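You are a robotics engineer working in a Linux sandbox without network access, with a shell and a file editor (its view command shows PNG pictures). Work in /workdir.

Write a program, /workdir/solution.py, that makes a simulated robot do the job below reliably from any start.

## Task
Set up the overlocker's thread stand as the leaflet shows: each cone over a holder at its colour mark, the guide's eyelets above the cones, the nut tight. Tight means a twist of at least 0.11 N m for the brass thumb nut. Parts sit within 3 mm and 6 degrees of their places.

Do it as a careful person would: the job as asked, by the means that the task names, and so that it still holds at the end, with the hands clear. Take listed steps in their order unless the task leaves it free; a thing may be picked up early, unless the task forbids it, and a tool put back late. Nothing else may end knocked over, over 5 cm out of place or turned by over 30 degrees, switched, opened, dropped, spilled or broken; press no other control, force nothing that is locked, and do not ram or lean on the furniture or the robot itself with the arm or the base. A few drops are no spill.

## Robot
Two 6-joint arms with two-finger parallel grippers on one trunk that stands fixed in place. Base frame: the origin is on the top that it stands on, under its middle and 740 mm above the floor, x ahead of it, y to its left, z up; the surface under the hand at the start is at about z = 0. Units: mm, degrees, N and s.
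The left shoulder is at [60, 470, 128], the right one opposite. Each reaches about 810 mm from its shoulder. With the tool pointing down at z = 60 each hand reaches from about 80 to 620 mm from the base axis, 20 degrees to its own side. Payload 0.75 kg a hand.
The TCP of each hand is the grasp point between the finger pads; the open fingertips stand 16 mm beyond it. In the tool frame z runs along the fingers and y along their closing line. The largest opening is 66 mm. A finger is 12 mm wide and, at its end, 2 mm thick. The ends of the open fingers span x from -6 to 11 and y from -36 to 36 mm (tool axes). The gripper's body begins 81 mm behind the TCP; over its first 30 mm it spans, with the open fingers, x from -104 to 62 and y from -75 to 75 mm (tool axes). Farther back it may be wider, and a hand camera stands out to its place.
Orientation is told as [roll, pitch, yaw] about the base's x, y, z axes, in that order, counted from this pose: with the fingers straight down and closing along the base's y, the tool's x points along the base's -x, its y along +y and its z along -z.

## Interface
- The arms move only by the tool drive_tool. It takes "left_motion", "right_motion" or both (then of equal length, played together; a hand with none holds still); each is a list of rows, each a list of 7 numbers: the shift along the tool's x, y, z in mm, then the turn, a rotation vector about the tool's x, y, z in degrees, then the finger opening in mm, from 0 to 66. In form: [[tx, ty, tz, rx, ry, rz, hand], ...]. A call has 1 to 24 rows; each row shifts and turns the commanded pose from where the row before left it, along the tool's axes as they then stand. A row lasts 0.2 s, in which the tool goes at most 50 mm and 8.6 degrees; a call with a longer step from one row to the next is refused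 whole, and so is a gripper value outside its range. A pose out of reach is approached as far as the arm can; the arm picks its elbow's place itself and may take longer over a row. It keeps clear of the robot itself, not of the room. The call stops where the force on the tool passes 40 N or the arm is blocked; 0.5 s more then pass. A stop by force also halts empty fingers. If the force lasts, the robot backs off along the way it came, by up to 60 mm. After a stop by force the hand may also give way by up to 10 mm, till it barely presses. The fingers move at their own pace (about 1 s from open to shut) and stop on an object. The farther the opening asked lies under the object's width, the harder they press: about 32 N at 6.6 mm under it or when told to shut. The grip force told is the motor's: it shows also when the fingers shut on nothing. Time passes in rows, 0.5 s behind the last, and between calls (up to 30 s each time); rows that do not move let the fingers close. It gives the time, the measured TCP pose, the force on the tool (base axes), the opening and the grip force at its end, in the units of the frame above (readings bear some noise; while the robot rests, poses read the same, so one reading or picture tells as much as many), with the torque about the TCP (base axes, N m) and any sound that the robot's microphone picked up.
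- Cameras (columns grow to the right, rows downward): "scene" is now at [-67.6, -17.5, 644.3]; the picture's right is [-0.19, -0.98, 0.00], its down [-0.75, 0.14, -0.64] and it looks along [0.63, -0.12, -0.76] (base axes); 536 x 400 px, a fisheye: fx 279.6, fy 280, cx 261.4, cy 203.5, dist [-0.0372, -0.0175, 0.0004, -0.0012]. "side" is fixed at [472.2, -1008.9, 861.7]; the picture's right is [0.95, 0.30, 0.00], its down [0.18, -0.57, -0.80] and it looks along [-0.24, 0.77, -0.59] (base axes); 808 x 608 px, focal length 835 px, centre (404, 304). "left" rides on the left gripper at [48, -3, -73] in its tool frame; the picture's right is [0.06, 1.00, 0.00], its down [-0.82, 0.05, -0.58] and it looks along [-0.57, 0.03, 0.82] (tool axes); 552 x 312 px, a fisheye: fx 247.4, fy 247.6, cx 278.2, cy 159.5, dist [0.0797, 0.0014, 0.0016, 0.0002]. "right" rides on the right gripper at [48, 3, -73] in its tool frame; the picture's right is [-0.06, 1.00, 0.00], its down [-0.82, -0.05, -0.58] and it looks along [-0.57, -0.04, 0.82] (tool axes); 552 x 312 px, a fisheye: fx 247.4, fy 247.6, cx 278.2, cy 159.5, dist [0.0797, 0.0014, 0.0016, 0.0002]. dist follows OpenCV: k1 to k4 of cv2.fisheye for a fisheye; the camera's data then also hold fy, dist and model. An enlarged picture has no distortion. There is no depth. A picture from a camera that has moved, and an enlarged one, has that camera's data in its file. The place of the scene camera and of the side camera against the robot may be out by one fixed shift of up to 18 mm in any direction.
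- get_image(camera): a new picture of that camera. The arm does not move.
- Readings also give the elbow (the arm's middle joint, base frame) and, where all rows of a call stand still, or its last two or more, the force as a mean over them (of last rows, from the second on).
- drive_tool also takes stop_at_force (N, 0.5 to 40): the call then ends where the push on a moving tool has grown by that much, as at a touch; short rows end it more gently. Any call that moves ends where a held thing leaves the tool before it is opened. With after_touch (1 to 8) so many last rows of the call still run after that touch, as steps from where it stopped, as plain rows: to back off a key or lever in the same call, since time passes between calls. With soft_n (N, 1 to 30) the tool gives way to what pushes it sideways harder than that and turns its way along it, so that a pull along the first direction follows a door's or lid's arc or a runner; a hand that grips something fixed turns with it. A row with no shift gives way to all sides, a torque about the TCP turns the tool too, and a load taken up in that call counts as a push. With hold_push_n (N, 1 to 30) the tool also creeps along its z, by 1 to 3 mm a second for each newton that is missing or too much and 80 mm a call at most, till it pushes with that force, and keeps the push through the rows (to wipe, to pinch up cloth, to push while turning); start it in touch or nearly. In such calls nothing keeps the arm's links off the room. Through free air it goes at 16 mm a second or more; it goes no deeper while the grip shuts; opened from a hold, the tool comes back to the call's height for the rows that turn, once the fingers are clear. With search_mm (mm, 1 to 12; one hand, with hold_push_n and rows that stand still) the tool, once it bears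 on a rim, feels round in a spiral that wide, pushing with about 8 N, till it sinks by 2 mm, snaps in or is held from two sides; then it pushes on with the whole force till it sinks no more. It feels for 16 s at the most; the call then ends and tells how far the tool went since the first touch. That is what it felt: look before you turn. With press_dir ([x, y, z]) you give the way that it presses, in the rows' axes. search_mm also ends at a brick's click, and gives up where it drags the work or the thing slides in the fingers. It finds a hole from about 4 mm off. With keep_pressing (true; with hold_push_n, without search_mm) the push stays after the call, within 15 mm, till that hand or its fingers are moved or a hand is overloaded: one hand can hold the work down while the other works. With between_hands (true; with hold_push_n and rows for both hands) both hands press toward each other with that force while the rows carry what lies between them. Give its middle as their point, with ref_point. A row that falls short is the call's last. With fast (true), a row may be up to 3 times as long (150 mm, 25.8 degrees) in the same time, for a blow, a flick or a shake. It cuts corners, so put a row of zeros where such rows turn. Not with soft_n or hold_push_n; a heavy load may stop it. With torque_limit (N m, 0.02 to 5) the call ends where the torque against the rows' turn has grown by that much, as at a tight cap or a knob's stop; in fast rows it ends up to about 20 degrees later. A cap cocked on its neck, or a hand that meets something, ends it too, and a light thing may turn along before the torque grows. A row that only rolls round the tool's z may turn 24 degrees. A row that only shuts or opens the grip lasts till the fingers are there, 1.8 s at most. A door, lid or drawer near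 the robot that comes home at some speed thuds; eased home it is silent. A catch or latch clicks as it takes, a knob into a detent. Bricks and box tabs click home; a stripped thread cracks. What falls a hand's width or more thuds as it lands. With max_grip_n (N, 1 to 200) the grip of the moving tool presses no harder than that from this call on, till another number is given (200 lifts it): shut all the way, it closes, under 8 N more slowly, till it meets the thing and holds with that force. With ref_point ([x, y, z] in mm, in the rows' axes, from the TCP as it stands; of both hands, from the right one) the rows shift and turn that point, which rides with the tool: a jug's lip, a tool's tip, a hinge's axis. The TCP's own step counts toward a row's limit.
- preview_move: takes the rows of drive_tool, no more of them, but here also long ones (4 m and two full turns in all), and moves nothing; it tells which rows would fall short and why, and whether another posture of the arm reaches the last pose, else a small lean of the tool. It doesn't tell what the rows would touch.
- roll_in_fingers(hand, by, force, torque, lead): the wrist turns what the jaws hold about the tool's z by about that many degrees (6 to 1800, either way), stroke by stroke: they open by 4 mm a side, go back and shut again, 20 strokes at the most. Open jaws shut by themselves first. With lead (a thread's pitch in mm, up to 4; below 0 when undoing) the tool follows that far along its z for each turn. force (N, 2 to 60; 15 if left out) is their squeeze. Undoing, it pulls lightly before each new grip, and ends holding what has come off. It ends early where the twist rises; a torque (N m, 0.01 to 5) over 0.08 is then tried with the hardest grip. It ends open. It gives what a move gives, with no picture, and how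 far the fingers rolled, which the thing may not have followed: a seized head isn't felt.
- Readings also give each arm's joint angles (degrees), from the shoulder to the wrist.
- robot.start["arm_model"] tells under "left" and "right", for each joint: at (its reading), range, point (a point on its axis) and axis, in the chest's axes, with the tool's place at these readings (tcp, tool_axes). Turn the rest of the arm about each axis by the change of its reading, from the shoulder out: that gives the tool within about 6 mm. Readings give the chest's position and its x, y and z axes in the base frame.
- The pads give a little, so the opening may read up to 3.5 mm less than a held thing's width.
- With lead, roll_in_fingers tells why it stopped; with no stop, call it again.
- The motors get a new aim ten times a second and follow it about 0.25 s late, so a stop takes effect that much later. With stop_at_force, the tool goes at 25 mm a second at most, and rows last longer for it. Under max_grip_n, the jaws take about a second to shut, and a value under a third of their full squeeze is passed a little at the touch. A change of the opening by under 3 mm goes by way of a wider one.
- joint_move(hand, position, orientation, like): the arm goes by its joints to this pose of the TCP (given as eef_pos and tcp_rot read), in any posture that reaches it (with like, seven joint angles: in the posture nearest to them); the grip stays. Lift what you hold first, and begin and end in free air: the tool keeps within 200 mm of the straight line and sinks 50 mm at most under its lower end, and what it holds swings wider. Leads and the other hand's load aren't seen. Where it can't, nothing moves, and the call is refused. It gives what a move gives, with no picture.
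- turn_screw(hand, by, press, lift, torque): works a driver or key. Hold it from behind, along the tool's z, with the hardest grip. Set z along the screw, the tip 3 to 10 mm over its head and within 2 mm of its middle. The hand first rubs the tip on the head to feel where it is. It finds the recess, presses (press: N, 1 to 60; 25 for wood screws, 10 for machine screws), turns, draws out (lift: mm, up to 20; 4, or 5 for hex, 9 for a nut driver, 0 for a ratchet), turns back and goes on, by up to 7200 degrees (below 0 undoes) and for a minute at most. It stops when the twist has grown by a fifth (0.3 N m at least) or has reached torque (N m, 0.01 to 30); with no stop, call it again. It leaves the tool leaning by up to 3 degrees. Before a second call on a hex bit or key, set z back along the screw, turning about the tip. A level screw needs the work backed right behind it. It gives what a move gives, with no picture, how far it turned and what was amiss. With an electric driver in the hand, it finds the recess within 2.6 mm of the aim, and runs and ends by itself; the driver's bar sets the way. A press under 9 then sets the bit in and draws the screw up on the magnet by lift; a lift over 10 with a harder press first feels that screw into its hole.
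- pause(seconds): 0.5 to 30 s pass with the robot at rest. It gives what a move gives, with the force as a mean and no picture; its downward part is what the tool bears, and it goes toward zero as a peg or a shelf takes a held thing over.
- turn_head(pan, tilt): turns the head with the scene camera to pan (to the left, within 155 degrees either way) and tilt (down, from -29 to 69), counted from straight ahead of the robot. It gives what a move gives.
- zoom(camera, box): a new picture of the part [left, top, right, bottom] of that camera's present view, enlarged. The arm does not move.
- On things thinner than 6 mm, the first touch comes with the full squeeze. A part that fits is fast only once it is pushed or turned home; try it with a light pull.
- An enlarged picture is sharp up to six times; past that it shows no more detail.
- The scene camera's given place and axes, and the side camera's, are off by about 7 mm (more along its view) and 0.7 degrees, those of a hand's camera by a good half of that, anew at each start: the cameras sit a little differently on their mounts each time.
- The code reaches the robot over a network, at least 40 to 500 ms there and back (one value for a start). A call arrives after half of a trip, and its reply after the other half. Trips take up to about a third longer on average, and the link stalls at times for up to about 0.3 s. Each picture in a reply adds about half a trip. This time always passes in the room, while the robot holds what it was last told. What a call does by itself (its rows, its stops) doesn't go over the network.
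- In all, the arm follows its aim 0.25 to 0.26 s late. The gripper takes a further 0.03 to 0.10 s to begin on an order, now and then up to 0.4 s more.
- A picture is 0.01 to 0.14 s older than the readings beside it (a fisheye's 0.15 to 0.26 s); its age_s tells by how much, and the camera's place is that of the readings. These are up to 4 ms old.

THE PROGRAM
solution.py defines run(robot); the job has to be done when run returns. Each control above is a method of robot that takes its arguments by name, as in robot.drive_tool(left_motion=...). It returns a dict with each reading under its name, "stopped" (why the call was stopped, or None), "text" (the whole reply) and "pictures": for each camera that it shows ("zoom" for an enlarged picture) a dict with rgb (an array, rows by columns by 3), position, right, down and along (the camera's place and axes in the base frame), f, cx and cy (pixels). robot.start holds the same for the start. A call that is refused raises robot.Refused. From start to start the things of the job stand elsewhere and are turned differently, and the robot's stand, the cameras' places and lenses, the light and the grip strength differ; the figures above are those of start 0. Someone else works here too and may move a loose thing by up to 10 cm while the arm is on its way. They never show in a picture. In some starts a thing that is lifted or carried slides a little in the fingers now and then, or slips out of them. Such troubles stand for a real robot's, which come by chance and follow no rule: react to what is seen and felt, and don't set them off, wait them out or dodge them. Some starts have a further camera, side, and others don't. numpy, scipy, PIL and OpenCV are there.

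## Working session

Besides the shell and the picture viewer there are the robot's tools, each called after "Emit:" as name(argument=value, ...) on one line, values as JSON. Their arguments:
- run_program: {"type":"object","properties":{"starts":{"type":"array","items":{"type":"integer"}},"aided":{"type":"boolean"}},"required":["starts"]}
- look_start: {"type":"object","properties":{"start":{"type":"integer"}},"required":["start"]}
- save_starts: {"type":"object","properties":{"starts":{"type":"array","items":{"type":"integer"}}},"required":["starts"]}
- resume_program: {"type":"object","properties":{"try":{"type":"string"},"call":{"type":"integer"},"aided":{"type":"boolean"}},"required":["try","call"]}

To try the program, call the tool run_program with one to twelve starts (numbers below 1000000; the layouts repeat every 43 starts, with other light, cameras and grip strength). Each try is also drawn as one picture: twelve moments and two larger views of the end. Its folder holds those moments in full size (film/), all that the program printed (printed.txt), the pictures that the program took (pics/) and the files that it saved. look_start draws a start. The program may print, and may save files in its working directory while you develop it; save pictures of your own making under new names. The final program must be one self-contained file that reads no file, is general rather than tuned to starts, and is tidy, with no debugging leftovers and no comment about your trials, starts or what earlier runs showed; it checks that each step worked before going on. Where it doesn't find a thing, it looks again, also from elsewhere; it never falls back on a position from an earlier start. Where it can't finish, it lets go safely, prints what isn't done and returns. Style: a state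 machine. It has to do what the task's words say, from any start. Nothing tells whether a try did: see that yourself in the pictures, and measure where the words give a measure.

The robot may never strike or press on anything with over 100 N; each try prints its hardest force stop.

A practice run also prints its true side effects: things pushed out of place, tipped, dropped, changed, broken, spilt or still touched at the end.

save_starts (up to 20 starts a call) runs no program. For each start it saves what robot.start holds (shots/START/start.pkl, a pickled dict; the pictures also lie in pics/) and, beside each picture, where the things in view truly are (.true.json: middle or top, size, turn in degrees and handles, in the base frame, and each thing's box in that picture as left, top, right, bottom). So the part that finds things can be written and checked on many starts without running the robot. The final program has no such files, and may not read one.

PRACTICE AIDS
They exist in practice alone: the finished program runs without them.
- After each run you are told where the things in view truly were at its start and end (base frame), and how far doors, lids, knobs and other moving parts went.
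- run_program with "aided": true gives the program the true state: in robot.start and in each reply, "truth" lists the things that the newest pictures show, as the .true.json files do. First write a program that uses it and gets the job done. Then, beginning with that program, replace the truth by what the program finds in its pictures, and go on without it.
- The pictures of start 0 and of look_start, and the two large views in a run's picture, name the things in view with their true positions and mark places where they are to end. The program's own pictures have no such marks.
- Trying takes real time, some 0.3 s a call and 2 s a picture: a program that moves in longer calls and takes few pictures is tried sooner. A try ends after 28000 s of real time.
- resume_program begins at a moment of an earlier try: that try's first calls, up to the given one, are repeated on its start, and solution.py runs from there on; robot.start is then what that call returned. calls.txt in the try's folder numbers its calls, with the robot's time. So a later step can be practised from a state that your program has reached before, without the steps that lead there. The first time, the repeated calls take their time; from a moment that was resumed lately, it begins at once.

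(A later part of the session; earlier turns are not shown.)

```bash
cd /workdir && cat -n src/h_plan.py && cat -n src/i_scene.py
```

```text
     1	# ---------------------------------------------------------------------------------- planning
     2	
     3	PINCH = vec(3, 0, 10)       # the middle of the fingertips' pads in the tool's frame
     4	NUT_PINCH = vec(1.5, 0, 10)
     5	HOVER = 14.0                # how far over its mouth a part is held to be looked at
     6	MARGIN = 24.0               # the room that a way should leave round the hand and its load
     7	
     8	
     9	def lattice(xs, ys, zs, radius):
    10	    return [(x, y, z, radius) for x in xs for y in ys for z in zs]
    11	
    12	
    13	HAND_BODY = np.array(
    14	    lattice((-14, 0, 14), np.linspace(-72, 72, 11), (-90,), 10)
    15	    + lattice((-28, 28), np.linspace(-28, 28, 5), (-90,), 10)
    16	    + lattice((53,), (0,), (-78,), 14) + lattice((-55, -72, -88), (-12, 12), (-100, -130), 17)
    17	    + lattice((0,), (0,), (-120, -150, -180, -205), 38), float)
    18	FINGER = np.array(
    19	    lattice((-2, 7), (2,), (13,), 3) + lattice((-3, 7), (5,), (3,), 5)
    20	    + lattice((-4, 6), (8,), (-10,), 8) + lattice((-6, 6), (13,), (-27,), 12)
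    21	    + lattice((-6, 6), (15,), (-47, -67), 14), float)
    22	TIP_GRACE = 9.0     # the fingertips may come this much nearer to what lies under them
    23	
    24	
    25	def hand_balls(opening):
    26	    """Balls (x, y, z, radius) that fill the gripper, in the tool's frame."""
    27	    finger = FINGER + (0, opening / 2, 0, 0)
    28	    return np.r_[finger, finger * (1, -1, 1, 1), HAND_BODY]
    29	
    30	
    31	def robot_shape(arms):
    32	    """The head's pole and the arms' feet."""
    33	    shape = Shape()
    34	    shape.lathe([(52, 0), (52, 90)], weight=0)
    35	    ends = vec(0, 0, 60), vec(-100, 0, 640)
    36	    shape.hull([end + 30 * level(a) for end in ends for a in range(0, 360, 45)])
    37	    for arm in arms:
    38	        shape.lathe([(104, 0), (104, 15)], arm.chain.shoulder[:2], weight=0)
    39	        shape.lathe([(76, 0), (76, 160)], arm.chain.shoulder[:2], weight=0)
    40	    return shape
    41	
    42	
    43	class Room:
    44	    """What stands in the way: the table, and shapes at their poses."""
    45	
    46	    def __init__(self, things):
    47	        normals, offsets = [UP[None]], [np.zeros(1)]
    48	        for shape, at in things:
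    49	            for n, d in shape.solids:
    50	                normals.append(n @ at[:3, :3].T)
    51	                offsets.append(d + normals[-1] @ at[:3, 3])
    52	        self.firsts = np.cumsum([0] + [len(d) for d in offsets[:-1]])
    53	        self.normals = np.concatenate(normals).astype(np.float32)
    54	        self.offsets = np.concatenate(offsets).astype(np.float32)[:, None]
    55	
    56	    def distance(self, points, table=True):
    57	        heights = self.normals @ points.astype(np.float32).T - self.offsets
    58	        return np.maximum.reduceat(heights, self.firsts)[0 if table else 1:].min(0)
    59	
    60	    def clearance(self, arm, tool, balls):
    61	        """The least distance to it of the forearm and of balls in the tool's frame."""
    62	        points = np.r_[apply(tool, balls[:, :3]), arm.chain.forearm(tool)]
    63	        points[:2 * len(FINGER), 2] += TIP_GRACE * (balls[:2 * len(FINGER), 2] > -20)
    64	        gaps = self.distance(points) - np.r_[balls[:, 3], 36, 36, 36]
    65	        return min(float(gaps.min()), arm.chain.self_clearance(tool))
    66	
    67	
    68	def ease(arm, tools, room, balls):
    69	    """How well an arm can take these tool poses: 1 with room to spare, under 0 not at all."""
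    70	    score = min(1.0, *(arm.slack(tool) / 20 for tool in tools))
    71	    for tool in tools:
    72	        if score <= 0:
    73	            return -1.0
    74	        score = min(score, room.clearance(arm, tool, balls) / 12)
    75	    for tool in (tools[0], tools[-1]):
    76	        q = arm.solve(tool) if score > 0 else None
    77	        if q is None:
    78	            return -1.0
    79	        limits = arm.chain.limits
    80	        score = min(score, (q - limits[:, 0]).min() / 8, (limits[:, 1] - q).min() / 8, (q[4] - 8) / 12)
    81	    return score
    82	
    83	
    84	def find_route(arm, goal, room, balls, least_height=0.0):
    85	    """Corners of a low way to a pose that keeps the hand and its load clear of things."""
    86	    start, best = arm.tool, (-math.inf, None)
    87	    lowest = max(least_height, min(start[2, 3], goal[2, 3]))
    88	    # Near its two ends a way may be as tight as the ends themselves are.
    89	    ends = [(end, max(0, MARGIN - room.clearance(arm, end, balls))) for end in (start, goal)]
    90	    for height, pull in itertools.product(lowest + np.arange(0, 260, 20), (0, 50, 110, 180)):
    91	        cost = 0.02 * (height - lowest) + 0.015 * pull
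    92	        for first, last in [(pull, 0), (0, pull), (pull, pull)] if pull else [(0, 0)]:
    93	            score = MARGIN - cost
    94	            if score <= best[0]:
    95	                continue
    96	            corners = [arm.drawn_in(shifted(end, UP * max(0, height - end[2, 3])), inward)
    97	                       for end, inward in ((start, first), (goal, last))] + [goal]
    98	            for tool in arm.route([start] + corners, pace=0.6):
    99	                grace = max(tight - 0.3 * norm((tool - end)[:3, 3]) for end, tight in ends)
   100	                score = min(score, room.clearance(arm, tool, balls) + max(grace, 0) - cost)
   101	                if score <= best[0] or arm.slack(tool) < min(2, arm.slack(start) - 1):
   102	                    break
   103	            else:
   104	                best = (score, corners, cost)
   105	    if best[1] is None or best[0] + best[2] < 6:
   106	        raise Trouble(f"the {arm.hand} arm has no free way to {goal[:3, 3].round()}")
   107	    return best[1]
   108	
   109	
   110	class Grip:
   111	    """A way for an arm to hold a part: the tool heads so far off its x, and leans off its axis."""
   112	
   113	    def __init__(self, arm, kind, turn, lean, shift=(0, 0, 0)):
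   114	        self.arm, self.kind, self.turn, self.lean = arm, kind, turn, lean
   115	        self.pinch, self.pad = kind.pinch + shift, NUT_PINCH if kind is NUT else PINCH
   116	        self.width = kind.width(turn) - kind.taper * shift[2]
   117	        self.opening = min(OPEN, self.width + 22)
   118	        self.standoff = max(55, (kind.height - self.pinch[2]) * math.cos(math.radians(lean)) + 30)
   119	
   120	    def tool(self, where):
   121	        """The tool's pose on the part that stands so."""
   122	        return where @ pose(self.pinch, tool_rotation(self.turn, self.lean)) @ pose(-self.pad)
   123	
   124	    def rate(self, where, room):
   125	        """How well the part can be taken from, or left at, a pose: 1 at best, under 0 not at all."""
   126	        tool, arm = self.tool(where), self.arm
   127	        tools = [backed(tool, self.standoff), tool, shifted(tool, UP * lift_for(self.kind, where))]
   128	        askew = wrap(heading(tool[:3, 1]) - 90 - heading(tool[:3, 3] - arm.chain.shoulder))
   129	        lean = math.degrees(math.acos(np.clip(-tool[2, 2], -1, 1)))
   130	        cost = lean_cost(self.kind, lean) + 0.0012 * abs(askew)
   131	        cost += 0.004 * np.clip(50 - arm.slack(tool), 0, 50)
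   132	        return ease(arm, tools, room, hand_balls(self.opening)) * (1 - cost) * trust_in(self)
   133	
   134	
   135	def lean_cost(kind, lean):
   136	    return 0.005 * abs(lean) + 0.015 * min(abs(lean), 21) * (kind is NUT)
   137	
   138	
   139	def trust_in(grip):
   140	    """Less than 1 for a grip that has failed more than once."""
   141	    return 0.7 ** max(0, grip.arm.failures[grip.kind, grip.lean] - 1)
   142	
   143	
   144	def lift_for(kind, where):
   145	    """How far a part must rise to be clear of its seat, the rack or the table."""
   146	    in_seat = where[2, 2] > 0.7 and kind.seat - 4 < where[2, 3] < kind.mouth + 4
   147	    return kind.mouth + HOVER - where[2, 3] if in_seat else 32.0
   148	
   149	
   150	class Transfer:
   151	    """A planned move of a part: the grip, and the pose at which the part is to end."""
   152	
   153	    def __init__(self, score=0.0, grip=None, goal=None):
   154	        self.score, self.grip, self.goal = score, grip, goal
   155	
   156	
   157	def best_heading(arm, kind, where, lean, room, least):
   158	    """For a round part: the score of the best heading of the tool, and that heading."""
   159	    bearing = heading(where[:3, 3] - arm.chain.shoulder)
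   160	    best = (least, bearing)
   161	    for askew in (0, 15, -15, 30, -30, 50, -50, 70, -70, 90, -90, 115, -115):
   162	        if best[0] < 1 - lean_cost(kind, lean) - 0.0012 * abs(askew):
   163	            grip = Grip(arm, kind, bearing + askew - yaw_of(where), lean)
   164	            best = max(best, (grip.rate(where, room), bearing + askew))
   165	    return best
   166	
   167	
   168	def plan_transfer(arms, kind, start, goal, room):
   169	    """The best way for one arm to take a part from start to goal."""
   170	    best = Transfer()
   171	    leans = (0, 4, 8, 12, 16, 21) if kind is NUT else (0, 10, 20, 30, 40, 50)
   172	    for lean, sign, arm in itertools.product(leans, (1, -1), arms):
   173	        if best.score >= 1 - lean_cost(kind, lean):
   174	            break
   175	        radii = [apart(end, pose(arm.chain.shoulder)) for end in (start, goal)]
   176	        if max(radii) > 620 + 3.5 * lean or sign < 0 and not (lean and (kind.period or min(radii) < 230)):
   177	            continue
   178	        lean *= sign
   179	        if kind.period:
   180	            for grip in (Grip(arm, kind, turn, lean) for turn in kind.turns()):
   181	                score = grip.rate(goal, room)
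   182	                if score > best.score and (score := min(score, grip.rate(start, room))) > best.score:
   183	                    best = Transfer(score, grip, goal)
   184	        else:
   185	            score, last = best_heading(arm, kind, goal, lean, room, best.score)
   186	            if score > best.score:
   187	                other, first = best_heading(arm, kind, start, lean, room, best.score)
   188	                if other > best.score:
   189	                    grip = Grip(arm, kind, first - yaw_of(start), lean)
   190	                    best = Transfer(min(score, other), grip, upright(*goal[:3, 3], last - grip.turn))
   191	    return best
   192	
   193	
   194	def free_spots(kind, start, goal, room):
   195	    """Poses on the table with room round a part, those that lie best between two poses first."""
   196	    yaws = (0, 45, -45, 90, -90) if kind is GUIDE else (yaw_of(goal),)
   197	    outline = kind.outline[kind.outline[:, 2] < 15] * (1, 1, 0)
   198	    spots = []
   199	    for x, y, yaw in itertools.product(range(70, 520, 25), range(-400, 401, 25), yaws):
   200	        spot = upright(x, y, 0, yaw)
   201	        gap = room.distance(apply(spot, outline) + 14 * UP, table=False).min()
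   202	        if gap > 22:
   203	            detour = apart(spot, goal) + 0.5 * apart(spot, start)
   204	            spots.append((detour - 4 * min(gap, 60) + 0.5 * x, spot))
   205	    return [spot for _, spot in sorted(spots, key=lambda pair: pair[0])]
   206	
   207	
   208	def plan_relay(arms, kind, start, goal, room, later_room):
   209	    """The first of two transfers by way of a free spot; its score is the poorer of the two."""
   210	    best, tried = Transfer(), []
   211	    for spot in free_spots(kind, start, goal, room):
   212	        if apart(spot, start) < 30 or any(np.abs(untwist(inv(t) @ spot)).max() < 40 for t in tried):
   213	            continue
   214	        tried.append(spot)
   215	        second = plan_transfer(arms, kind, spot, goal, later_room)
   216	        if second.score > best.score:
   217	            first = plan_transfer(arms, kind, start, spot, room)
   218	            first.score = min(first.score, second.score)
   219	            best = max(best, first, key=lambda transfer: transfer.score)
   220	        if best.score > 0.85 - 0.01 * len(tried):
   221	            break
   222	    return best
   223	
   224	
   225	def any_grips(arms, kind, where, room):
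   226	    """All grips from above on a part in any pose, with their scores, the best first."""
   227	    floor, itself = apply(where, kind.points)[:, 2].min(), Room([(kind.shape, where)])
   228	    grips = []
   229	    for turn, lean in itertools.product(kind.turns(), range(-180, 180, 9)):
   230	        _, closing, reaching = (where[:3, :3] @ tool_rotation(turn, lean))[2]
   231	        for shift in kind.shifts if reaching < -0.58 and abs(closing) < 0.45 else ():
   232	            too_low = max(0, floor + 9.5 - apply(where, kind.pinch + shift)[2])
   233	            for grip in (Grip(arm, kind, turn, lean, shift + too_low * where[2, :3]) for arm in arms):
   234	                body = apply(grip.tool(where), HAND_BODY[:, :3])
   235	                if np.all(itself.distance(body, table=False) > HAND_BODY[:, 3] + 4):
   236	                    grips.append((grip.rate(where, room), grip))
   237	    return sorted(grips, key=lambda pair: -pair[0])
   238	
   239	
   240	def plan_rescue(arms, kind, start, goal, room):
   241	    """The best way to take a part from any pose to a free spot: standing, or else lying handily."""
   242	    best, grips = Transfer(), any_grips(arms, kind, start, room)
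   243	    spots = free_spots(kind, start, goal, room)[:150:6]
   244	    for tilt in (0, kind.lying, -kind.lying) if kind.lying else (0,):
   245	        worth = 0.4 if tilt else 1.0
   246	        rests = [(score * worth, grip, kind.resting(rot(tool_rotation(grip.turn)[:, 1] * tilt)))
   247	                 for score, grip in grips]
   248	        rests = [(score, grip, rest) for score, grip, rest in rests if grip.tool(rest)[2, 2] < -0.4]
   249	        for (score, grip, rest), spot, askew in itertools.product(rests[:24], spots, (0, 50, -50)):
   250	            if score <= best.score + 0.02:
   251	                break
   252	            yaw = heading(spot[:3, 3] - grip.arm.chain.shoulder) + askew
   253	            end = upright(*spot[:3, 3], yaw + 90 - heading(grip.tool(rest)[:3, 1])) @ rest
   254	            if room.distance(apply(end, kind.outline), table=False).min() > 18:
   255	                score = min(score, worth * grip.rate(end, room))
   256	                if tilt and score > best.score:     # it has to be stood up from there
   257	                    raising = Grip(grip.arm, kind, grip.turn, math.copysign(54, tilt))
   258	                    score = min(score, worth * raising.rate(shifted(end, 4 * UP), room))
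   259	                best = max(best, Transfer(score, grip, end), key=lambda transfer: transfer.score)
   260	    return best
   261	
   262	
   263	class Stroke:
   264	    """A way to turn the nut: the leaning hand swings round the stud, so far to either side."""
   265	
   266	    def __init__(self, arm, lean, swing, pinch):
   267	        self.arm, self.kind, self.lean, self.swing, self.pinch = arm, NUT, lean, swing, pinch
   268	
   269	    def tool(self, angle, press=0.0):
   270	        turn = tool_rotation(heading(self.pinch - self.arm.chain.shoulder) + angle, self.lean)
   271	        return pose(self.pinch - press * UP, turn) @ pose(-NUT_PINCH)
   272	
   273	    def arc(self, end, step=7.5, press=0.0):
   274	        """Poses from the hand's present heading to an angle."""
   275	        start = wrap(heading(-self.arm.tool[:3, 0]) - heading(self.pinch - self.arm.chain.shoulder))
   276	        angles = np.linspace(start, end, math.ceil(abs(end - start) / step) + 1)
   277	        return [self.tool(angle, press) for angle in angles[1:]]
   278	
   279	    def rate(self, room):
   280	        tools = [self.tool(self.swing), backed(self.tool(0), 50), self.tool(-self.swing)]
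   281	        spare = min(1.0, *(0.5 + self.arm.slack(tool) / 80 for tool in tools))
   282	        worth = (self.swing + 40 - 0.3 * self.lean) * spare * trust_in(self)
   283	        return max(0, ease(self.arm, tools, room, hand_balls(40))) * worth
   284	
   285	
   286	def plan_stroke(arms, pinch, room):
   287	    strokes = [Stroke(arm, lean, swing, pinch)
   288	               for arm in arms for lean in (0, 8, 15, 22, 29, 36) for swing in (56, 45, 30, 20)]
   289	    best = max(strokes, key=lambda stroke: stroke.rate(room))
   290	    if best.rate(room) <= 0:
   291	        raise Trouble("the nut is out of reach")
   292	    return best
   293	
   294	
     1	# ------------------------------------------------------------------ what is known of the table
     2	
     3	STEPS = ([HOLDER], list(CONES.values()), [LOWER], [UPPER], [GUIDE], [NUT])
     4	KINDS = tuple(itertools.chain(*STEPS))
     5	
     6	
     7	class Part:
     8	    """A loose part: where it is (None while that is unknown), and the seat that it fills."""
     9	
    10	    def __init__(self, kind):
    11	        self.kind, self.pose, self.seat = kind, None, None
    12	        self.cleared = False        # it can still be fetched when its turn comes
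    13	        self.dropped = False        # it may have fallen over, or onto other things
    14	        self.doubts = 0             # how often it could not be fetched from where it was seen
    15	        self.searches = self.moves = 0
    16	
    17	    def lose(self, dropped=False):
    18	        self.pose = self.seat = None
    19	        self.cleared, self.dropped = False, self.dropped or dropped
    20	
    21	    def doubt(self):
    22	        self.doubts += 1
    23	        self.lose()
    24	
    25	    def put(self, where):
    26	        self.pose, self.cleared, self.dropped = where, False, where[2, 2] < 0.99
    27	        self.doubts, self.searches, self.moves = 0, 0, self.moves + 1
    28	
    29	    def astray(self):
    30	        """Whether it has come to rest in another way than standing on the table."""
    31	        return self.dropped and self.pose is not None and (self.pose[2, 2] < 0.995 or self.pose[2, 3] > 7)
    32	
    33	    def least_support(self):
    34	        """How well a find must fit to be taken for this part."""
    35	        return 0.76 - 0.15 * min(self.searches, 1) + 0.05 * self.doubts
    36	
    37	
    38	class Seat:
    39	    def __init__(self, kind, where):
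    40	        self.kind, self.pose = kind, where
    41	        self.step = next(i for i, kinds in enumerate(STEPS) if kind in kinds)
    42	
    43	
    44	class Scene:
    45	    """The stand with its seats, the loose parts, and the fixtures that are in the way."""
    46	
    47	    def __init__(self, arms, stand, marks):
    48	        self.stand, self.robot_body = stand, (robot_shape(arms), np.eye(4))
    49	        self.fixtures = {PLATE: (PLATE.shape, stand)}
    50	        self.parts = [Part(kind) for kind in (HOLDER,) * 3 + KINDS]
    51	        places = [(HOLDER, PIN_X, y) for y in PIN_YS[::-1]]
    52	        places += [(CONES[tint], PIN_X, y) for tint, y in zip(marks, PIN_YS)]
    53	        places += [(kind, 0, 0) for kind in (LOWER, UPPER, GUIDE, NUT)]
    54	        self.seats = [Seat(kind, stand @ pose((x, y, kind.seat))) for kind, x, y in places]
    55	
    56	    def part_of(self, kind):
    57	        return next(part for part in self.parts if part.kind is kind)
    58	
    59	    def open_seats(self):
    60	        return [seat for seat in self.seats if all(part.seat is not seat for part in self.parts)]
    61	
    62	    def loose(self, kind):
    63	        return [part for part in self.parts
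    64	                if part.kind is kind and part.pose is not None and not part.seat]
    65	
    66	    def lost(self, kinds=KINDS):
    67	        return [part for part in self.parts if part.kind in kinds and part.pose is None]
    68	
    69	    def things(self, without=None):
    70	        """The shape and pose of all that is on the table."""
    71	        return [*self.fixtures.values()] + [(part.kind.shape, part.pose) for part in self.parts
    72	                                            if part is not without and part.pose is not None]
    73	
    74	    def room(self, without=None):
    75	        return Room([self.robot_body] + self.things(without))
    76	
    77	    def room_at(self, step):
    78	        """What will be in the way at a step, when the parts before it are in their seats."""
    79	        seated = [(seat.kind.shape, seat.pose) for seat in self.seats if seat.step < step]
    80	        return Room([self.robot_body, *self.fixtures.values()] + seated)
    81	
    82	    def landmark(self, held=None):
    83	        """The plate and the parts that stand firmly on it as one shape, and all other things."""
    84	        shape = Shape().add(PLATE.shape)
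    85	        others = [thing for kind, thing in self.fixtures.items() if kind is not PLATE]
    86	        for part in self.parts:
    87	            if part.seat and part.kind not in MATES:
    88	                shape.add(part.kind.shape, (inv(self.stand) @ part.pose)[:3, 3])
    89	            elif part.pose is not None and part is not held:
    90	                others.append((part.kind.shape, part.pose))
    91	        return shape, others
    92	
    93	    def free(self, places):
    94	        """Those of the places on the table that no known thing stands on."""
    95	        room = self.room()
    96	        return np.concatenate([some[room.distance(some + 5 * UP, table=False) > 2]
    97	                               for some in np.array_split(places, 1 + len(places) // 5000)])
    98	
    99	    def floor(self, places):
   100	        """The places on the table, or on the plate where that covers it."""
   101	        off = np.abs(apply(inv(self.stand), places) - PLATE_MIDDLE)
   102	        return np.c_[places[:, :2], PLATE_TOP * np.all(off[:, :2] < PLATE_SIZE[:2] / 2, 1)]
   103	
   104	    def verify(self, eye):
   105	        """Forgets the places of the loose parts that a camera does not see there any more."""
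   106	        for part in self.parts:
   107	            standing = part in self.loose(part.kind) and not part.astray()
   108	            if standing and eye.misses(part.kind, part.pose, self.things(part)):
   109	                part.lose()
   110	
   111	    def seek(self, eye, thorough=False):
   112	        """Looks in a camera's view for all that has no known place."""
   113	        for kind, shape in ((LEAFLET, LEAFLET.shape), (RACK, EMPTY_RACK)):
   114	            for _, where in eye.find(kind, int(kind not in self.fixtures), self.free, []):
   115	                self.fixtures[kind] = shape, where
   116	                for mast in self.lost(IN_RACK) if kind is RACK else ():
   117	                    mast.pose = where @ IN_RACK[mast.kind]
   118	        for kind in KINDS:
   119	            lost = self.lost([kind])
   120	            finds = eye.find(kind, len(lost), self.free, self.things())
   121	            for part, (support, where) in itertools.zip_longest(lost, finds, fillvalue=(0, None)):
   122	                if support < 0.9 and (part.dropped or thorough):
   123	                    fallen = eye.find_fallen(kind, self.floor, self.things())
   124	                    if fallen.support > max(support, part.least_support()):
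   125	                        support, where, part.dropped = fallen.support, fallen.pose, True
   126	                if support > part.least_support():
   127	                    part.pose = where
   128	
   129	
```

```bash
cd /workdir && cat -n src/f_head.py src/g_hand.py
```

```text
     1	# ---------------------------------------------------------------------------- finding things
     2	
     3	TABLE_X, TABLE_Y = (-70, 700), (-660, 660)
     4	HEAD_VIEWS = ((0, 56), (35, 56), (-35, 56), (0, 40))
     5	
     6	
     7	def zoom_on(robot, camera, lens, points, least):
     8	    """An enlarged picture of some points in the camera's frame."""
     9	    pixels = np.clip(lens.project(points), 0, lens.size)
    10	    low, high = pixels.min(0), pixels.max(0)
    11	    half = np.clip((high - low).max(), least, lens.size[1]) / 2
    12	    middle = np.clip((low + high) / 2, half, lens.size - half)
    13	    box = [int(v) for v in (*(middle - half), *(middle + half))]
    14	    return View(robot.zoom(camera=camera, box=box)["pictures"]["zoom"])
    15	
    16	
    17	def grown(points, margin):
    18	    """Points that lie round the given ones by a margin."""
    19	    return (np.reshape(points, (-1, 1, 3)) + margin * np.r_[np.eye(3), -np.eye(3)]).reshape(-1, 3)
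    20	
    21	
    22	class Eye:
    23	    """Finds things in a camera's view: by their colours first, then by their edges, enlarged."""
    24	
    25	    def __init__(self, robot, name):
    26	        self.robot, self.name = robot, name
    27	        self.view = self.soft = self.camera = self.white = None
    28	        self.maps, self.blinds = {}, []     # blinds: what rides along and hides a part of the view
    29	        self.news = 1.0                     # where the picture has changed, from 0 to 1
    30	
    31	    def take_picture(self):
    32	        self.view = View(self.robot.get_image(camera=self.name)["pictures"][self.name])
    33	        self.soft, self.maps = cv2.GaussianBlur(self.view.rgb, (0, 0), 0.6), {}
    34	
    35	    def pixels(self, points):
    36	        return self.view.project(apply(inv(self.camera), points))
    37	
    38	    def colours(self, points):
    39	        return View.sample(self.soft, self.pixels(points)[None])[0]
    40	
    41	    def table_colour(self):
    42	        points = np.mgrid[100:550:10, -400:400:10, 0:1].reshape(3, -1).T
    43	        return np.median(self.colours(points[self.view.contains(self.pixels(points))]), 0)
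    44	
    45	    def tint_map(self, tint):
    46	        if tint.startswith("not "):
    47	            return 1 - self.tint_map(tint[4:])
    48	        if tint not in self.maps:
    49	            share = likeness(self.soft, self.white, tint.removeprefix("new "))
    50	            self.maps[tint] = (share * self.news if tint.startswith("new ") else share).astype(np.float32)
    51	        return self.maps[tint]
    52	
    53	    def scores(self, kind, places, yaws):
    54	        """How well the picture's colours agree with the thing standing at each place."""
    55	        score = np.ones(len(places))
    56	        cos, sin = np.cos(np.radians(yaws))[:, None], np.sin(np.radians(yaws))[:, None]
    57	        for tint, (x, y, z) in ((tint, points.T) for tint, points in kind.tints.items()):
    58	            hopeful = np.flatnonzero(score > 0.12)
    59	            for i in np.array_split(hopeful, 1 + len(hopeful) // 30000) if len(hopeful) else ():
    60	                turned_x, turned_y = cos[i] * x - sin[i] * y, sin[i] * x + cos[i] * y
    61	                points = np.stack([turned_x, turned_y, 0 * cos[i] + z], -1) + places[i, None]
    62	                score[i] *= View.sample(self.tint_map(tint), self.pixels(points)).mean(1)
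    63	        return score
    64	
    65	    def proposals(self, kind, ground, count):
    66	        """The likeliest poses of a thing; ground takes places to those where a thing can stand."""
    67	        step = 3 if kind.size < 30 else 5 if kind.size < 100 else 7
    68	        places = np.mgrid[slice(*TABLE_X, step), slice(*TABLE_Y, step), 0:1].reshape(3, -1).T
    69	        places = ground(places.astype(float))
    70	        tint, points = next(iter(kind.tints.items()))
    71	        pixels = self.pixels(places + points.mean(0) * (kind.period > 0, 1, 1))
    72	        nearby = cv2.dilate(self.tint_map(tint), np.ones((5, 5), np.uint8))
    73	        likely = np.concatenate([View.sample(nearby, some[None])[0]
    74	                                 for some in np.array_split(pixels, 6)])
    75	        places = places[(likely > 0.25) & self.view.contains(pixels, 0)]
    76	        if not len(places):
    77	            return []
    78	        sight = places - self.camera[:3, 3]
    79	        turns = [np.degrees(np.arctan2(sight[:, 1], sight[:, 0]))]
    80	        if kind.period:
    81	            span = 24 if kind in (PLATE, LEAFLET) else kind.period / 2
    82	            step = 4 if kind.size > 100 else 10
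    83	            turns = [np.full(len(places), yaw) for yaw in np.arange(-span, span, step)]
    84	        scores = np.array([self.scores(kind, places, yaws) for yaws in turns])
    85	        yaws, scores = np.array(turns)[scores.argmax(0), np.arange(len(places))], scores.max(0)
    86	        found = []
    87	        while len(found) < count and scores.max() > 0.1:
    88	            best = scores.argmax()
    89	            found.append(upright(*places[best], yaws[best]))
    90	            scores[np.linalg.norm(places - places[best], axis=1) < 0.7 * kind.size] = 0
    91	        return found
    92	
    93	    def examine(self, kind, guess, covers=(), sigma=(15, 15, 1, 0.2, 0.2, 8)):
    94	        """Fits a thing's edges near a guess, in an enlarged picture."""
    95	        back, eye = inv(self.camera), self.camera[:3, 3]
    96	        corners = apply(guess, kind.shape.edges(apply(inv(guess), eye))[:, :3])
    97	        views = [zoom_on(self.robot, self.name, self.view, apply(back, grown(corners, 20)), 80)]
    98	        covers = [(shape, back @ at) for shape, at in covers] + self.blinds
    99	        offsets, lifts = twists(sliding(15, 1.5, 6 * bool(kind.period), 1.5)), [0]
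   100	        if isinstance(kind, Fallen):        # it may be tilted, and rest on other things
   101	            offsets, lifts = twists(sliding(20, 2, 12 * bool(kind.period), 3)), [0, 40]
   102	            sigma = (25, 25, 25, 12, 12, 12)
   103	        turns = (0, 180) if kind.period and (len(lifts) > 1 or kind is GUIDE) else (0,)
   104	        fits = [Fit(back @ guess)]
   105	        for turn, lift in itertools.product(turns, lifts):
   106	            up = (eye - corners.mean(0)) * lift / (eye - corners.mean(0))[2]
   107	            middle = back @ shifted(guess, up) @ upright(0, 0, 0, turn)
   108	            fits += [fit(kind.shape, views, middle, sigma, covers, start=start)
   109	                     for start in search(kind.shape, views, middle @ offsets, covers, blur=2, keep=2)]
   110	        best = max(fits, key=lambda f: f.support * (f.count > 20))
   111	        best.pose = self.camera @ best.pose
   112	        return best
   113	
   114	    def find(self, kind, count, ground, covers):
   115	        """Up to so many standing things of a kind, as pairs of their support and their pose."""
   116	        found = []
   117	        for guess in self.proposals(kind, ground, count + 4) if count else ():
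   118	            seen = self.examine(kind, guess, covers)
   119	            if seen.support > 0.6 and all(apart(seen.pose, other) > 20 for _, other in found):
   120	                found.append((seen.support, upright(*seen.pose[:2, 3], guess[2, 3], yaw_of(seen.pose))))
   121	            if sum(support > 0.8 for support, _ in found) == count:
   122	                break
   123	        return sorted(found, key=lambda pair: -pair[0])[:count]
   124	
   125	    def find_fallen(self, kind, ground, covers):
   126	        """The best fit of a part that rests in any way."""
   127	        best = Fit(None)
   128	        for form in kind.fallen:
   129	            for guess in self.proposals(form, ground, 2):
   130	                seen = self.examine(form, guess, covers)
   131	                if seen.support > best.support and seen.count > 40:
   132	                    best = Fit(seen.pose @ form.rest, seen.support)
   133	                if best.support > 0.9:
   134	                    return best
   135	        return best
   136	
   137	    def misses(self, kind, where, covers):
   138	        """Whether a thing that should be in plain view is not there."""
   139	        points = apply(where, next(iter(kind.tints.values())))
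   140	        hidden = ~self.view.contains(self.pixels(points))
   141	        for shape, at in covers:
   142	            hidden |= shape.hides(apply(inv(at), self.camera[:3, 3]), apply(inv(at), points), 2.0)
   143	        yaw = yaw_of(where) if kind.period else heading(where[:3, 3] - self.camera[:3, 3])
   144	        if hidden.mean() > 0.3 or self.scores(kind, where[None, :3, 3], vec(yaw))[0] > 0.25:
   145	            return False
   146	        seen = self.examine(kind, where, covers)
   147	        return seen.support < 0.55 or apart(seen.pose, where) > 7
   148	
   149	
   150	class Head(Eye):
   151	    def __init__(self, robot):
   152	        super().__init__(robot, "scene")
   153	        self.correction = np.eye(4)     # from the camera's told pose to its true one
   154	        self.table = None               # the table's colour against the plate's
   155	        self.angles, self.memory = None, {}
   156	
   157	    def look(self, pan, tilt):
   158	        self.robot.turn_head(pan=pan, tilt=tilt)
   159	        self.take_picture()
   160	        self.camera, self.angles, self.news = self.view.pose @ self.correction, (pan, tilt), 1.0
   161	        if self.angles in self.memory:
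   162	            change = np.log((self.soft + 12) / (self.memory[self.angles] + 12))
   163	            change = np.abs(cv2.GaussianBlur(change, (0, 0), 1) - np.median(change, (0, 1))).max(-1)
   164	            change = cv2.morphologyEx(change, cv2.MORPH_CLOSE, np.ones((7, 7), np.uint8))
   165	            self.news = np.clip(change / 0.05 - 0.8, 0, 1)
   166	
   167	    def remember(self):
   168	        """Keeps the picture, so that a later one tells what has changed."""
   169	        self.memory[self.angles] = self.soft
   170	
   171	    def find_plate(self):
   172	        """The stand's pose, or None. The plate also gives the white and the camera's true tilt."""
   173	        table = self.colours(np.mgrid[100:450:10, -300:300:10, 0:1].reshape(3, -1).T)
   174	        self.white = np.median(table[table.sum(1) > np.percentile(table.sum(1), 90)], 0)
   175	        for guess in self.proposals(PLATE, lambda places: places[places[:, 0] > 80], 3):
   176	            seen = self.examine(PLATE, guess, sigma=(20, 20, 12, 1, 1, 8))
   177	            if seen.support > 0.7:
   178	                stand = upright(*seen.pose[:2, 3], 0, yaw_of(seen.pose))
   179	                self.camera = stand @ inv(seen.pose) @ self.camera
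   180	                self.correction = inv(self.view.pose) @ self.camera
   181	                self.white = np.median(self.colours(apply(stand, PLATE.tints["white"])), 0)
   182	                self.table, self.maps = self.table_colour() / self.white, {}
   183	                return stand
   184	        return None
   185	
   186	    def marks(self, stand):
   187	        """The colour of the mark at each pin, from the robot's left to its right."""
   188	        spots = [apply(stand, along_y((y - 10, y, y + 10), MARK_X, PLATE_TOP)) for y in PIN_YS]
   189	        seen = [np.median(self.colours(points), 0) for points in spots]
   190	        return max(itertools.permutations(THREADS),
   191	                   key=lambda order: sum(np.log(likeness(colour, self.white, tint) + 1e-12)
   192	                                         for colour, tint in zip(seen, order)))
   193	
   194	
   195	class HandEye(Eye):
   196	    """A hand's camera as it stands now. It takes its white from the table's colour."""
   197	
   198	    def __init__(self, arm, head):
   199	        super().__init__(arm.robot, arm.hand)
   200	        arm.read(self.robot.pause(seconds=0.5))
   201	        self.take_picture()
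   202	        self.camera = arm.tool @ arm.mount
   203	        self.white = self.table_colour() / head.table
   204	        self.blinds = [(finger_solids(arm.opening), inv(arm.mount))]
   205	
   206	
   207	# -------------------------------------------------------------------------- the hand cameras
   208	
   209	def around(where, pivot, offsets):
   210	    """Poses near where: shifted and turned by offsets in the frame pivot."""
   211	    return pivot @ twists(offsets) @ inv(pivot) @ where
   212	
   213	
   214	class Sight:
   215	    """An enlarged picture from a hand's camera while the arm rests."""
   216	
   217	    def __init__(self, arm, points):
   218	        """It shows the points, which are given in the table's frame."""
   219	        self.arm = arm
   220	        seen = apply(inv(arm.tool @ arm.mount), points)
   221	        least = np.clip(20000 / norm(seen.mean(0)), 110, 300)
   222	        self.view = zoom_on(arm.robot, arm.hand, arm.lens, seen[seen[:, 2] > 10], least)
   223	        before = arm.q
   224	        arm.read(arm.robot.pause(seconds=0.5))
   225	        self.q, self.opening = (before + arm.q) / 2, arm.opening
   226	
   227	    @property
   228	    def tool(self):
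   229	        return self.arm.tool_at(self.q)
   230	
   231	    @property
   232	    def camera(self):
   233	        return self.tool @ self.arm.mount
   234	
   235	    def covers(self, things):
   236	        back = inv(self.camera)
   237	        fingers = finger_solids(self.opening), inv(self.arm.mount)
   238	        return [fingers] + [(shape, back @ at) for shape, at in things]
   239	
   240	    def find(self, shape, guess, sigma, near, things=()):
   241	        """Fits a shape near a guess, setting out from the best of the poses near."""
   242	        covers, back = self.covers(things), inv(self.camera)
   243	        fits = [fit(shape, [self.view], back @ guess, sigma, covers, start=start)
   244	                for start in search(shape, [self.view], back @ near, covers, blur=2)]
   245	        best = max(fits, key=lambda f: f.support, default=Fit(back @ guess))
   246	        best.pose = self.camera @ best.pose
   247	        return best
   248	
   249	    def fix_fingers(self):
   250	        """Calibrates the camera's mount on the fingertips."""
   251	        shape, guess = finger_outline(self.opening), inv(self.arm.told_mount)
   252	        spans = [(2, 1)] * 3 if self.arm.finger_fits else [(11, 1), (11, 1), (10, 2)]
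   253	        near = inv(self.arm.mount) @ twists(grid(*spans))
   254	        fits = [fit(shape, [self.view], guess, (5, 5, 5, 0.4, 0.4, 0.4), start=start)
   255	                for start in search(shape, [self.view], near, blur=2, keep=8, apart=2)]
   256	        best = max(fits, key=lambda f: f.support, default=None)
   257	        if best is None or best.support < 0.85:
   258	            return False
   259	        self.arm.finger_fits.append(best)
   260	        self.arm.calibrate()
   261	        return True
   262	
   263	    def fix_stand(self, shape, stand, things):
   264	        """Calibrates the arm on the stand, so that it is truest in its present posture."""
   265	        guess, covers = inv(self.camera) @ stand, self.covers(things)
   266	        span = (9, 3.5, 2)[min(len(self.arm.sightings), 2)]
   267	        turns = np.pad(grid((span, 0.7), (span, 0.7), (span // 3 * 2, 3)), ((0, 0), (3, 0)))
   268	        sigma = (30, 30, 30, 6, 6, 6) if len(self.arm.sightings) < 3 else (4, 4, 4, 1, 1, 1)
   269	        starts = search(shape, [self.view], twists(turns) @ guess, covers, blur=2.5, keep=4, apart=4)
   270	        fits = [fit(shape, [self.view], guess, sigma, covers, (10, 6, 4, 2.5, 2), start)
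   271	                for start in starts]
   272	        best = max(fits, key=lambda f: f.support * math.sqrt(f.count), default=None)
   273	        if best is None or best.support < 0.68 or best.count < 60:
   274	            return False
   275	        self.arm.sightings.append((self.q, inv(best.pose), stand, best.information))
   276	        self.arm.calibrate()
   277	        return True
   278	
   279	
```

```bash
cd /workdir && cat -n src/e_arm.py
```

```text
     1	class Trouble(Exception):
     2	    """A step did not work out."""
     3	
     4	
     5	class Stopped(Trouble):
     6	    """A move ended early."""
     7	
     8	
     9	OPEN = 66.0
    10	ROW_MM, ROW_DEGREES, CALL_ROWS = 32.0, 7.0, 24
    11	# How far friction and weight hold each joint off its aim while it turns up and while it turns
    12	# down: a fixed share, and a share for each 100 mm of the lever at which the hand hangs.
    13	LAG = np.array([[-0.13, -0.55, 0.15, -0.22, -0.3, -0.12], [0.18, 0.15, 1.0, 0.16, 0.15, 0.18]])
    14	LAG_BY_LEVER = np.array([[0, 0.13, 0, 0.3, 0.3, 0], [0, 0.43, 0, 0.3, 0.3, 0]])
    15	STEERING = [0, 4, 1]    # in fine work the foot and the wrist steer, and the shoulder lowers
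    16	
    17	
    18	class Arm:
    19	    """One arm with its camera. It takes true poses in the table's frame.
    20	
    21	    The joints' zero points, the camera's mount and the arm's foot are calibrated against what
    22	    the camera sees of the fingers and of the stand."""
    23	
    24	    def __init__(self, robot, hand):
    25	        self.robot, self.hand = robot, hand
    26	        start = robot.start
    27	        self.chain = Chain(start["arm_model"][hand], pose(start["chest position"]))
    28	        self.read(start)
    29	        self.lens = View(start["pictures"][hand])
    30	        self.told_mount = inv(read_tool(start, hand)) @ self.lens.pose
    31	        self.mount, self.offsets, self.foot = self.told_mount, np.zeros(6), np.zeros(3)
    32	        self.finger_fits, self.sightings = [], []
    33	        self.learnt_lag = np.zeros((2, 6))
    34	        self.aim, self.aim_opening = self.q, OPEN
    35	        self.failures = collections.Counter()   # by the kind of part and the lean of the grip
    36	
    37	    def read(self, reply):
    38	        told = np.array(reply[self.hand + "_joint angles"], float)[JOINTS]
    39	        q = self.chain.inverse(read_tool(reply, self.hand), told)
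    40	        self.q = told if q is None else q
    41	        self.opening = reply[self.hand + "_opening"]
    42	        self.reply = reply
    43	        return reply
    44	
    45	    def tool_at(self, q):
    46	        return shifted(self.chain.forward(q + self.offsets), self.foot)
    47	
    48	    @property
    49	    def tool(self):
    50	        return self.tool_at(self.q)
    51	
    52	    def calibrate(self):
    53	        """Fits the joints' zero points, the camera's mount and the foot to all that was seen."""
    54	        def whitener(information, floor):
    55	            spread = 0.5 * np.linalg.inv(information) + np.diag(np.square(floor))
    56	            return np.linalg.cholesky(np.linalg.inv(spread)).T
    57	
    58	        floor = vec(0.4, 0.4, 0.4, 0.08, 0.08, 0.08)
    59	        fingers = [(inv(f.pose), whitener(f.information, 0.3 * floor)) for f in self.finger_fits]
    60	        floors = [floor] * (len(self.sightings) - 1) + [0.2 * floor]    # the newest counts most
    61	        stands = [(q, seen, stand, whitener(information, least))
    62	                  for (q, seen, stand, information), least in zip(self.sightings, floors)]
    63	
    64	        def misses(x):
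    65	            self.offsets, self.mount, self.foot = x[:6], self.told_mount @ twist(x[6:12]), x[12:]
    66	            rows = [x / np.r_[np.full(6, 3.0), 6, 6, 6, 0.6, 0.6, 0.6, 12, 12, 1.5]]
    67	            rows += [weigh @ untwist(seen @ inv(self.mount)) for seen, weigh in fingers]
    68	            rows += [weigh @ untwist(seen @ inv(self.tool_at(q) @ self.mount) @ stand)
    69	                     for q, seen, stand, weigh in stands]
    70	            return np.concatenate(rows)
    71	
    72	        x = np.r_[self.offsets, untwist(inv(self.told_mount) @ self.mount), self.foot]
    73	        for _ in range(3):
    74	            miss = misses(x)
    75	            slope = np.array([misses(x + 0.01 * step) - miss for step in np.eye(len(x))]).T / 0.01
    76	            weight = np.ones(len(miss))
    77	            for _ in range(4):
    78	                step = np.linalg.lstsq(slope * weight[:, None], -miss * weight, rcond=None)[0]
    79	                weight = (1 + ((miss + slope @ step) / 3) ** 2) ** -0.5
    80	            x = x + step
    81	            if np.abs(step).max() < 0.3:
    82	                break
    83	        misses(x)
    84	
    85	    def solve(self, tool, seed=None):
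    86	        """The joint readings that put the tool at a true pose, or None."""
    87	        q = self.chain.inverse(shifted(tool, -self.foot), None if seed is None else seed + self.offsets)
    88	        return None if q is None else q - self.offsets
    89	
    90	    def slack(self, tool):
    91	        """How far the arm is from its full stretch with the tool at a true pose."""
    92	        return self.chain.slack(shifted(tool, -self.foot))
    93	
    94	    def drawn_in(self, tool, distance, slack=4.0):
    95	        """The pose moved toward the shoulder by this much, or as much more as brings it in reach."""
    96	        inward = unit((self.chain.shoulder - tool[:3, 3]) * (1, 1, 0))
    97	        distance = min(distance, max(0, norm((self.chain.shoulder - tool[:3, 3])[:2]) - 230))
    98	        while self.slack(shifted(tool, inward * distance)) < slack and distance < 300:
    99	            distance += 5
   100	        return shifted(tool, inward * distance)
   101	
   102	    def band(self, q):
   103	        """The two ends of the range in which friction holds each joint off its aim."""
   104	        tool, points, axes = self.chain.frames(q)
   105	        lever = np.sum(np.cross(UP, apply(tool, (0, 0, -100)) - points) * axes, 1) / 100
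   106	        return LAG + LAG_BY_LEVER * lever + self.learnt_lag
   107	
   108	    def drive(self, aims, opening=None, **options):
   109	        """Plays one row for each set of aimed joint angles."""
   110	        self.aim_opening = self.aim_opening if opening is None else opening
   111	        aims = self.paced(aims)
   112	        for first in range(0, len(aims), CALL_ROWS):
   113	            poses = [self.chain.forward(q) for q in [self.aim, *aims[first:first + CALL_ROWS]]]
   114	            rows = [[*untwist(inv(a) @ b).tolist(), float(self.aim_opening)]
   115	                    for a, b in zip(poses, poses[1:])]
   116	            reply = self.read(self.robot.drive_tool(**{self.hand + "_motion": rows}, **options))
   117	            self.aim = self.q if reply["stopped"] else aims[first + len(rows) - 1]
   118	            if reply["stopped"]:
   119	                raise Stopped(reply["stopped"])
   120	            if "out of reach" in reply["text"]:
   121	                self.sync()
   122	                raise Stopped(f"the {self.hand} arm falls short")
   123	
   124	    def aims_for(self, path):
   125	        """Aims that lead the joints along a path, their friction allowed for."""
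   126	        aims, q, lag = [], self.q, self.q - self.aim
   127	        for ahead in path:
   128	            lag = np.clip(lag - 12 * (ahead - q), *self.band(ahead))
   129	            aims.append(ahead - lag)
   130	            q = ahead
   131	        return aims
   132	
   133	    def joints_for(self, tools):
   134	        path = [self.q]
   135	        for tool in tools:
   136	            path.append(self.solve(tool, path[-1]))
   137	            if path[-1] is None:
   138	                raise Trouble(f"the {self.hand} arm cannot reach {tool[:3, 3].round()}")
   139	        return path[1:]
   140	
   141	    def paced(self, aims):
   142	        """The same aims, with more between those that lie too far apart for one row."""
   143	        out, ahead = [self.aim], list(aims)
   144	        while ahead:
   145	            step = untwist(inv(self.chain.forward(out[-1])) @ self.chain.forward(ahead[0]))
   146	            if norm(step[:3]) > 48 or norm(step[3:]) > 8.3:
   147	                ahead.insert(0, (out[-1] + ahead[0]) / 2)
   148	            else:
   149	                out.append(ahead.pop(0))
   150	        return out[1:]
   151	
   152	    def follow(self, path, opening=None, free=True):
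   153	        """Leads the joints along a path. In free air, where they end tells of their friction."""
   154	        aims = self.aims_for(path)
   155	        self.drive(aims + aims[-1:], opening)
   156	        if free and self.slack(self.tool) > 8:
   157	            at_edge = np.abs(path[-1] - aims[-1] - self.band(path[-1])) < 1e-6
   158	            low, high = LAG + self.learnt_lag + 0.4 * at_edge * np.clip(self.q - path[-1], -0.6, 0.6)
   159	            half = np.maximum(high - low, 0.4 * (LAG[1] - LAG[0])) / 2
   160	            self.learnt_lag = np.clip((low + high) / 2 + np.outer((-1, 1), half) - LAG, -1.2, 1.2)
   161	
   162	    def between(self, a, b, share):
   163	        """A pose on the way from a to b that swings round the shoulder."""
   164	        ends = []
   165	        for tool in (a, b):
   166	            out = tool[:3, 3] - self.chain.shoulder
   167	            own = rot(-UP * heading(out)) @ tool[:3, :3]
   168	            yaw = heading(np.cross(own[:, 1], UP))
   169	            ends.append(np.r_[norm(out[:2]), heading(out), tool[2, 3], yaw,
   170	                              rotvec(rot(-UP * yaw) @ own @ TOOL_DOWN)])
   171	        radius, bearing, height, yaw, *lean = ends[0] + share * (ends[1] - ends[0])
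   172	        place = self.chain.shoulder * (1, 1, 0) + radius * level(bearing) + height * UP
   173	        return pose(place, rot(UP * (bearing + yaw)) @ rot(lean) @ TOOL_DOWN)
   174	
   175	    def route(self, corners, pace=1.0):
   176	        """Poses, one a row, through the corners; it starts and ends gently."""
   177	        path = []
   178	        for a, b in zip(corners, corners[1:]):
   179	            middle = self.between(a, b, 0.5)
   180	            steps = [untwist(inv(p) @ q) for p, q in ((a, middle), (middle, b))]
   181	            rows = sum(max(norm(s[:3]) / ROW_MM, norm(s[3:]) / ROW_DEGREES) for s in steps) / pace
   182	            if rows < 1e-3:
   183	                continue
   184	            speeds = np.minimum(1, 0.34 * (1 + np.arange(math.ceil(rows) + 2)))
   185	            speeds = np.minimum(speeds, speeds[::-1])
   186	            path += [self.between(a, b, share) for share in np.cumsum(speeds) / speeds.sum()]
   187	        return path
   188	
   189	    def move(self, *corners, opening=None, pace=1.0, free=True):
   190	        tools = self.route([self.tool, *corners], pace) or corners[-1:]
   191	        self.follow(self.joints_for(tools), opening, free)
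   192	
   193	    def steering(self, point):
   194	        """How a point of the tool moves for a degree of each steering joint."""
   195	        tool, jacobian = self.chain.jacobian(self.q + self.offsets)
   196	        swing = np.cross(np.radians(jacobian[3:].T), tool[:3, :3] @ point).T
   197	        return (jacobian[:3] + swing)[:, STEERING]
   198	
   199	    def raised(self, tool, height):
   200	        """The pose from which the shoulder alone lowers the tool by so much to the given one."""
   201	        q = self.joints_for([tool])[0]
   202	        q[1] += height / self.chain.jacobian(q)[1][2, 1]
   203	        return self.tool_at(q)
   204	
   205	    def creep(self, point, target, gap, tolerance):
   206	        """Steers a point of the tool to where the shoulder alone takes it down the gap to a target."""
   207	        for _ in range(12):
   208	            slope = self.steering(point)
   209	            turns = np.linalg.solve(slope, target - apply(self.tool, point))
   210	            height = -slope[2, 2] * turns[2]
   211	            if norm(slope[:, :2] @ turns[:2]) < tolerance and 0 < height < gap + 1.5:
   212	                return True
   213	            wanted = height > (gap + 1, gap + 1, gap + 1)
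   214	            wanted[:2] = np.linalg.norm(slope * turns, axis=0)[:2] > 0.5 * tolerance
   215	            turns[2] = np.clip(gap - height, -3, 3) / slope[2, 2] * (wanted[2] or height <= 0)
   216	            step = np.zeros(6)
   217	            step[STEERING] = turns * (0.8 * wanted[0], 0.8 * wanted[1], 1)
   218	            self.follow([self.q + step])
   219	        return False
   220	
   221	    def lower(self, depth):
   222	        """Lowers the shoulder's aim: the tool sinks by depth, or presses with about half as many N."""
   223	        step = np.eye(6)[1] * -depth / self.steering(np.zeros(3))[2, 2]
   224	        count = math.ceil(abs(depth) / 2)
   225	        self.follow([self.q + step * (i + 1) / count for i in range(count)], free=False)
   226	
   227	    def stir(self, point, radius, phase):
   228	        """Leads the aim of a point of the tool once round a level circle, and back."""
   229	        slope, aims = self.steering(point), []
   230	        for angle in phase + np.arange(0, 361, 45):
   231	            aims.append(self.aim.copy())
   232	            aims[-1][STEERING] += np.linalg.solve(slope, radius * level(angle))
   233	        self.drive(aims + [self.aim])
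   234	
   235	    def wind(self, tools, torque):
   236	        """Turns what the fingers hold through some poses; True if it resists with this torque."""
   237	        aims = self.aims_for(self.joints_for(tools))
   238	        try:
   239	            self.drive(aims + aims[-1:], torque_limit=torque)
   240	        except Stopped as stop:
   241	            if "torque" not in str(stop):
   242	                raise
   243	            return True
   244	        return False
   245	
   246	    def relax(self):
   247	        """Takes the aim to where the joints stand, so that the tool presses on nothing."""
   248	        self.drive(list(np.linspace(self.aim, self.q - self.band(self.q).mean(0), 3)[1:]))
   249	
   250	    def grip(self, opening):
   251	        self.drive([self.aim], opening)
   252	
   253	    def holds(self):
   254	        return self.aim_opening == 0 and self.opening > 3
   255	
   256	    def withdraw(self, distance=50.0):
   257	        """Opens the hand and draws it back along its fingers."""
   258	        if self.aim_opening == 0:
   259	            self.relax()
   260	            self.grip(min(OPEN, self.opening + 16))
   261	        self.move(self.drawn_in(backed(self.tool, 20), 0), pace=0.3, free=False)
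   262	        self.move(self.drawn_in(backed(self.tool, distance - 20), 0), opening=OPEN, pace=0.6)
   263	
   264	    def put_down(self, depth):
   265	        """Lowers the hand by depth, or till its load touches something."""
   266	        tools = self.route([self.tool, shifted(self.tool, -depth * UP)], pace=0.2)
   267	        with contextlib.suppress(Stopped):
   268	            self.drive(self.aims_for(self.joints_for(tools)), stop_at_force=20)
   269	
   270	    def sync(self):
   271	        """Gives the joints a known aim, at which they stay where they are."""
   272	        aim = self.q - self.band(self.q).mean(0)
   273	        told = self.chain.forward(aim)
   274	        angles = Rotation.from_matrix(told[:3, :3] @ TOOL_DOWN).as_euler("xyz", degrees=True)
   275	        self.read(self.robot.joint_move(hand=self.hand, position=told[:3, 3].tolist(),
   276	                                        orientation=angles.tolist(),
   277	                                        like=self.reply[self.hand + "_joint angles"]))
   278	        self.aim = aim
   279	
   280	    def parking(self):
   281	        bearing = math.copysign(12, self.chain.shoulder[1])
   282	        place = self.chain.shoulder * (1, 1, 0) + 240 * level(bearing) + 250 * UP
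   283	        return pose(place, tool_rotation(bearing))
   284	
   285	    def parked(self):
   286	        return norm((self.tool - self.parking())[:3, 3]) < 25
   287	
   288	
```

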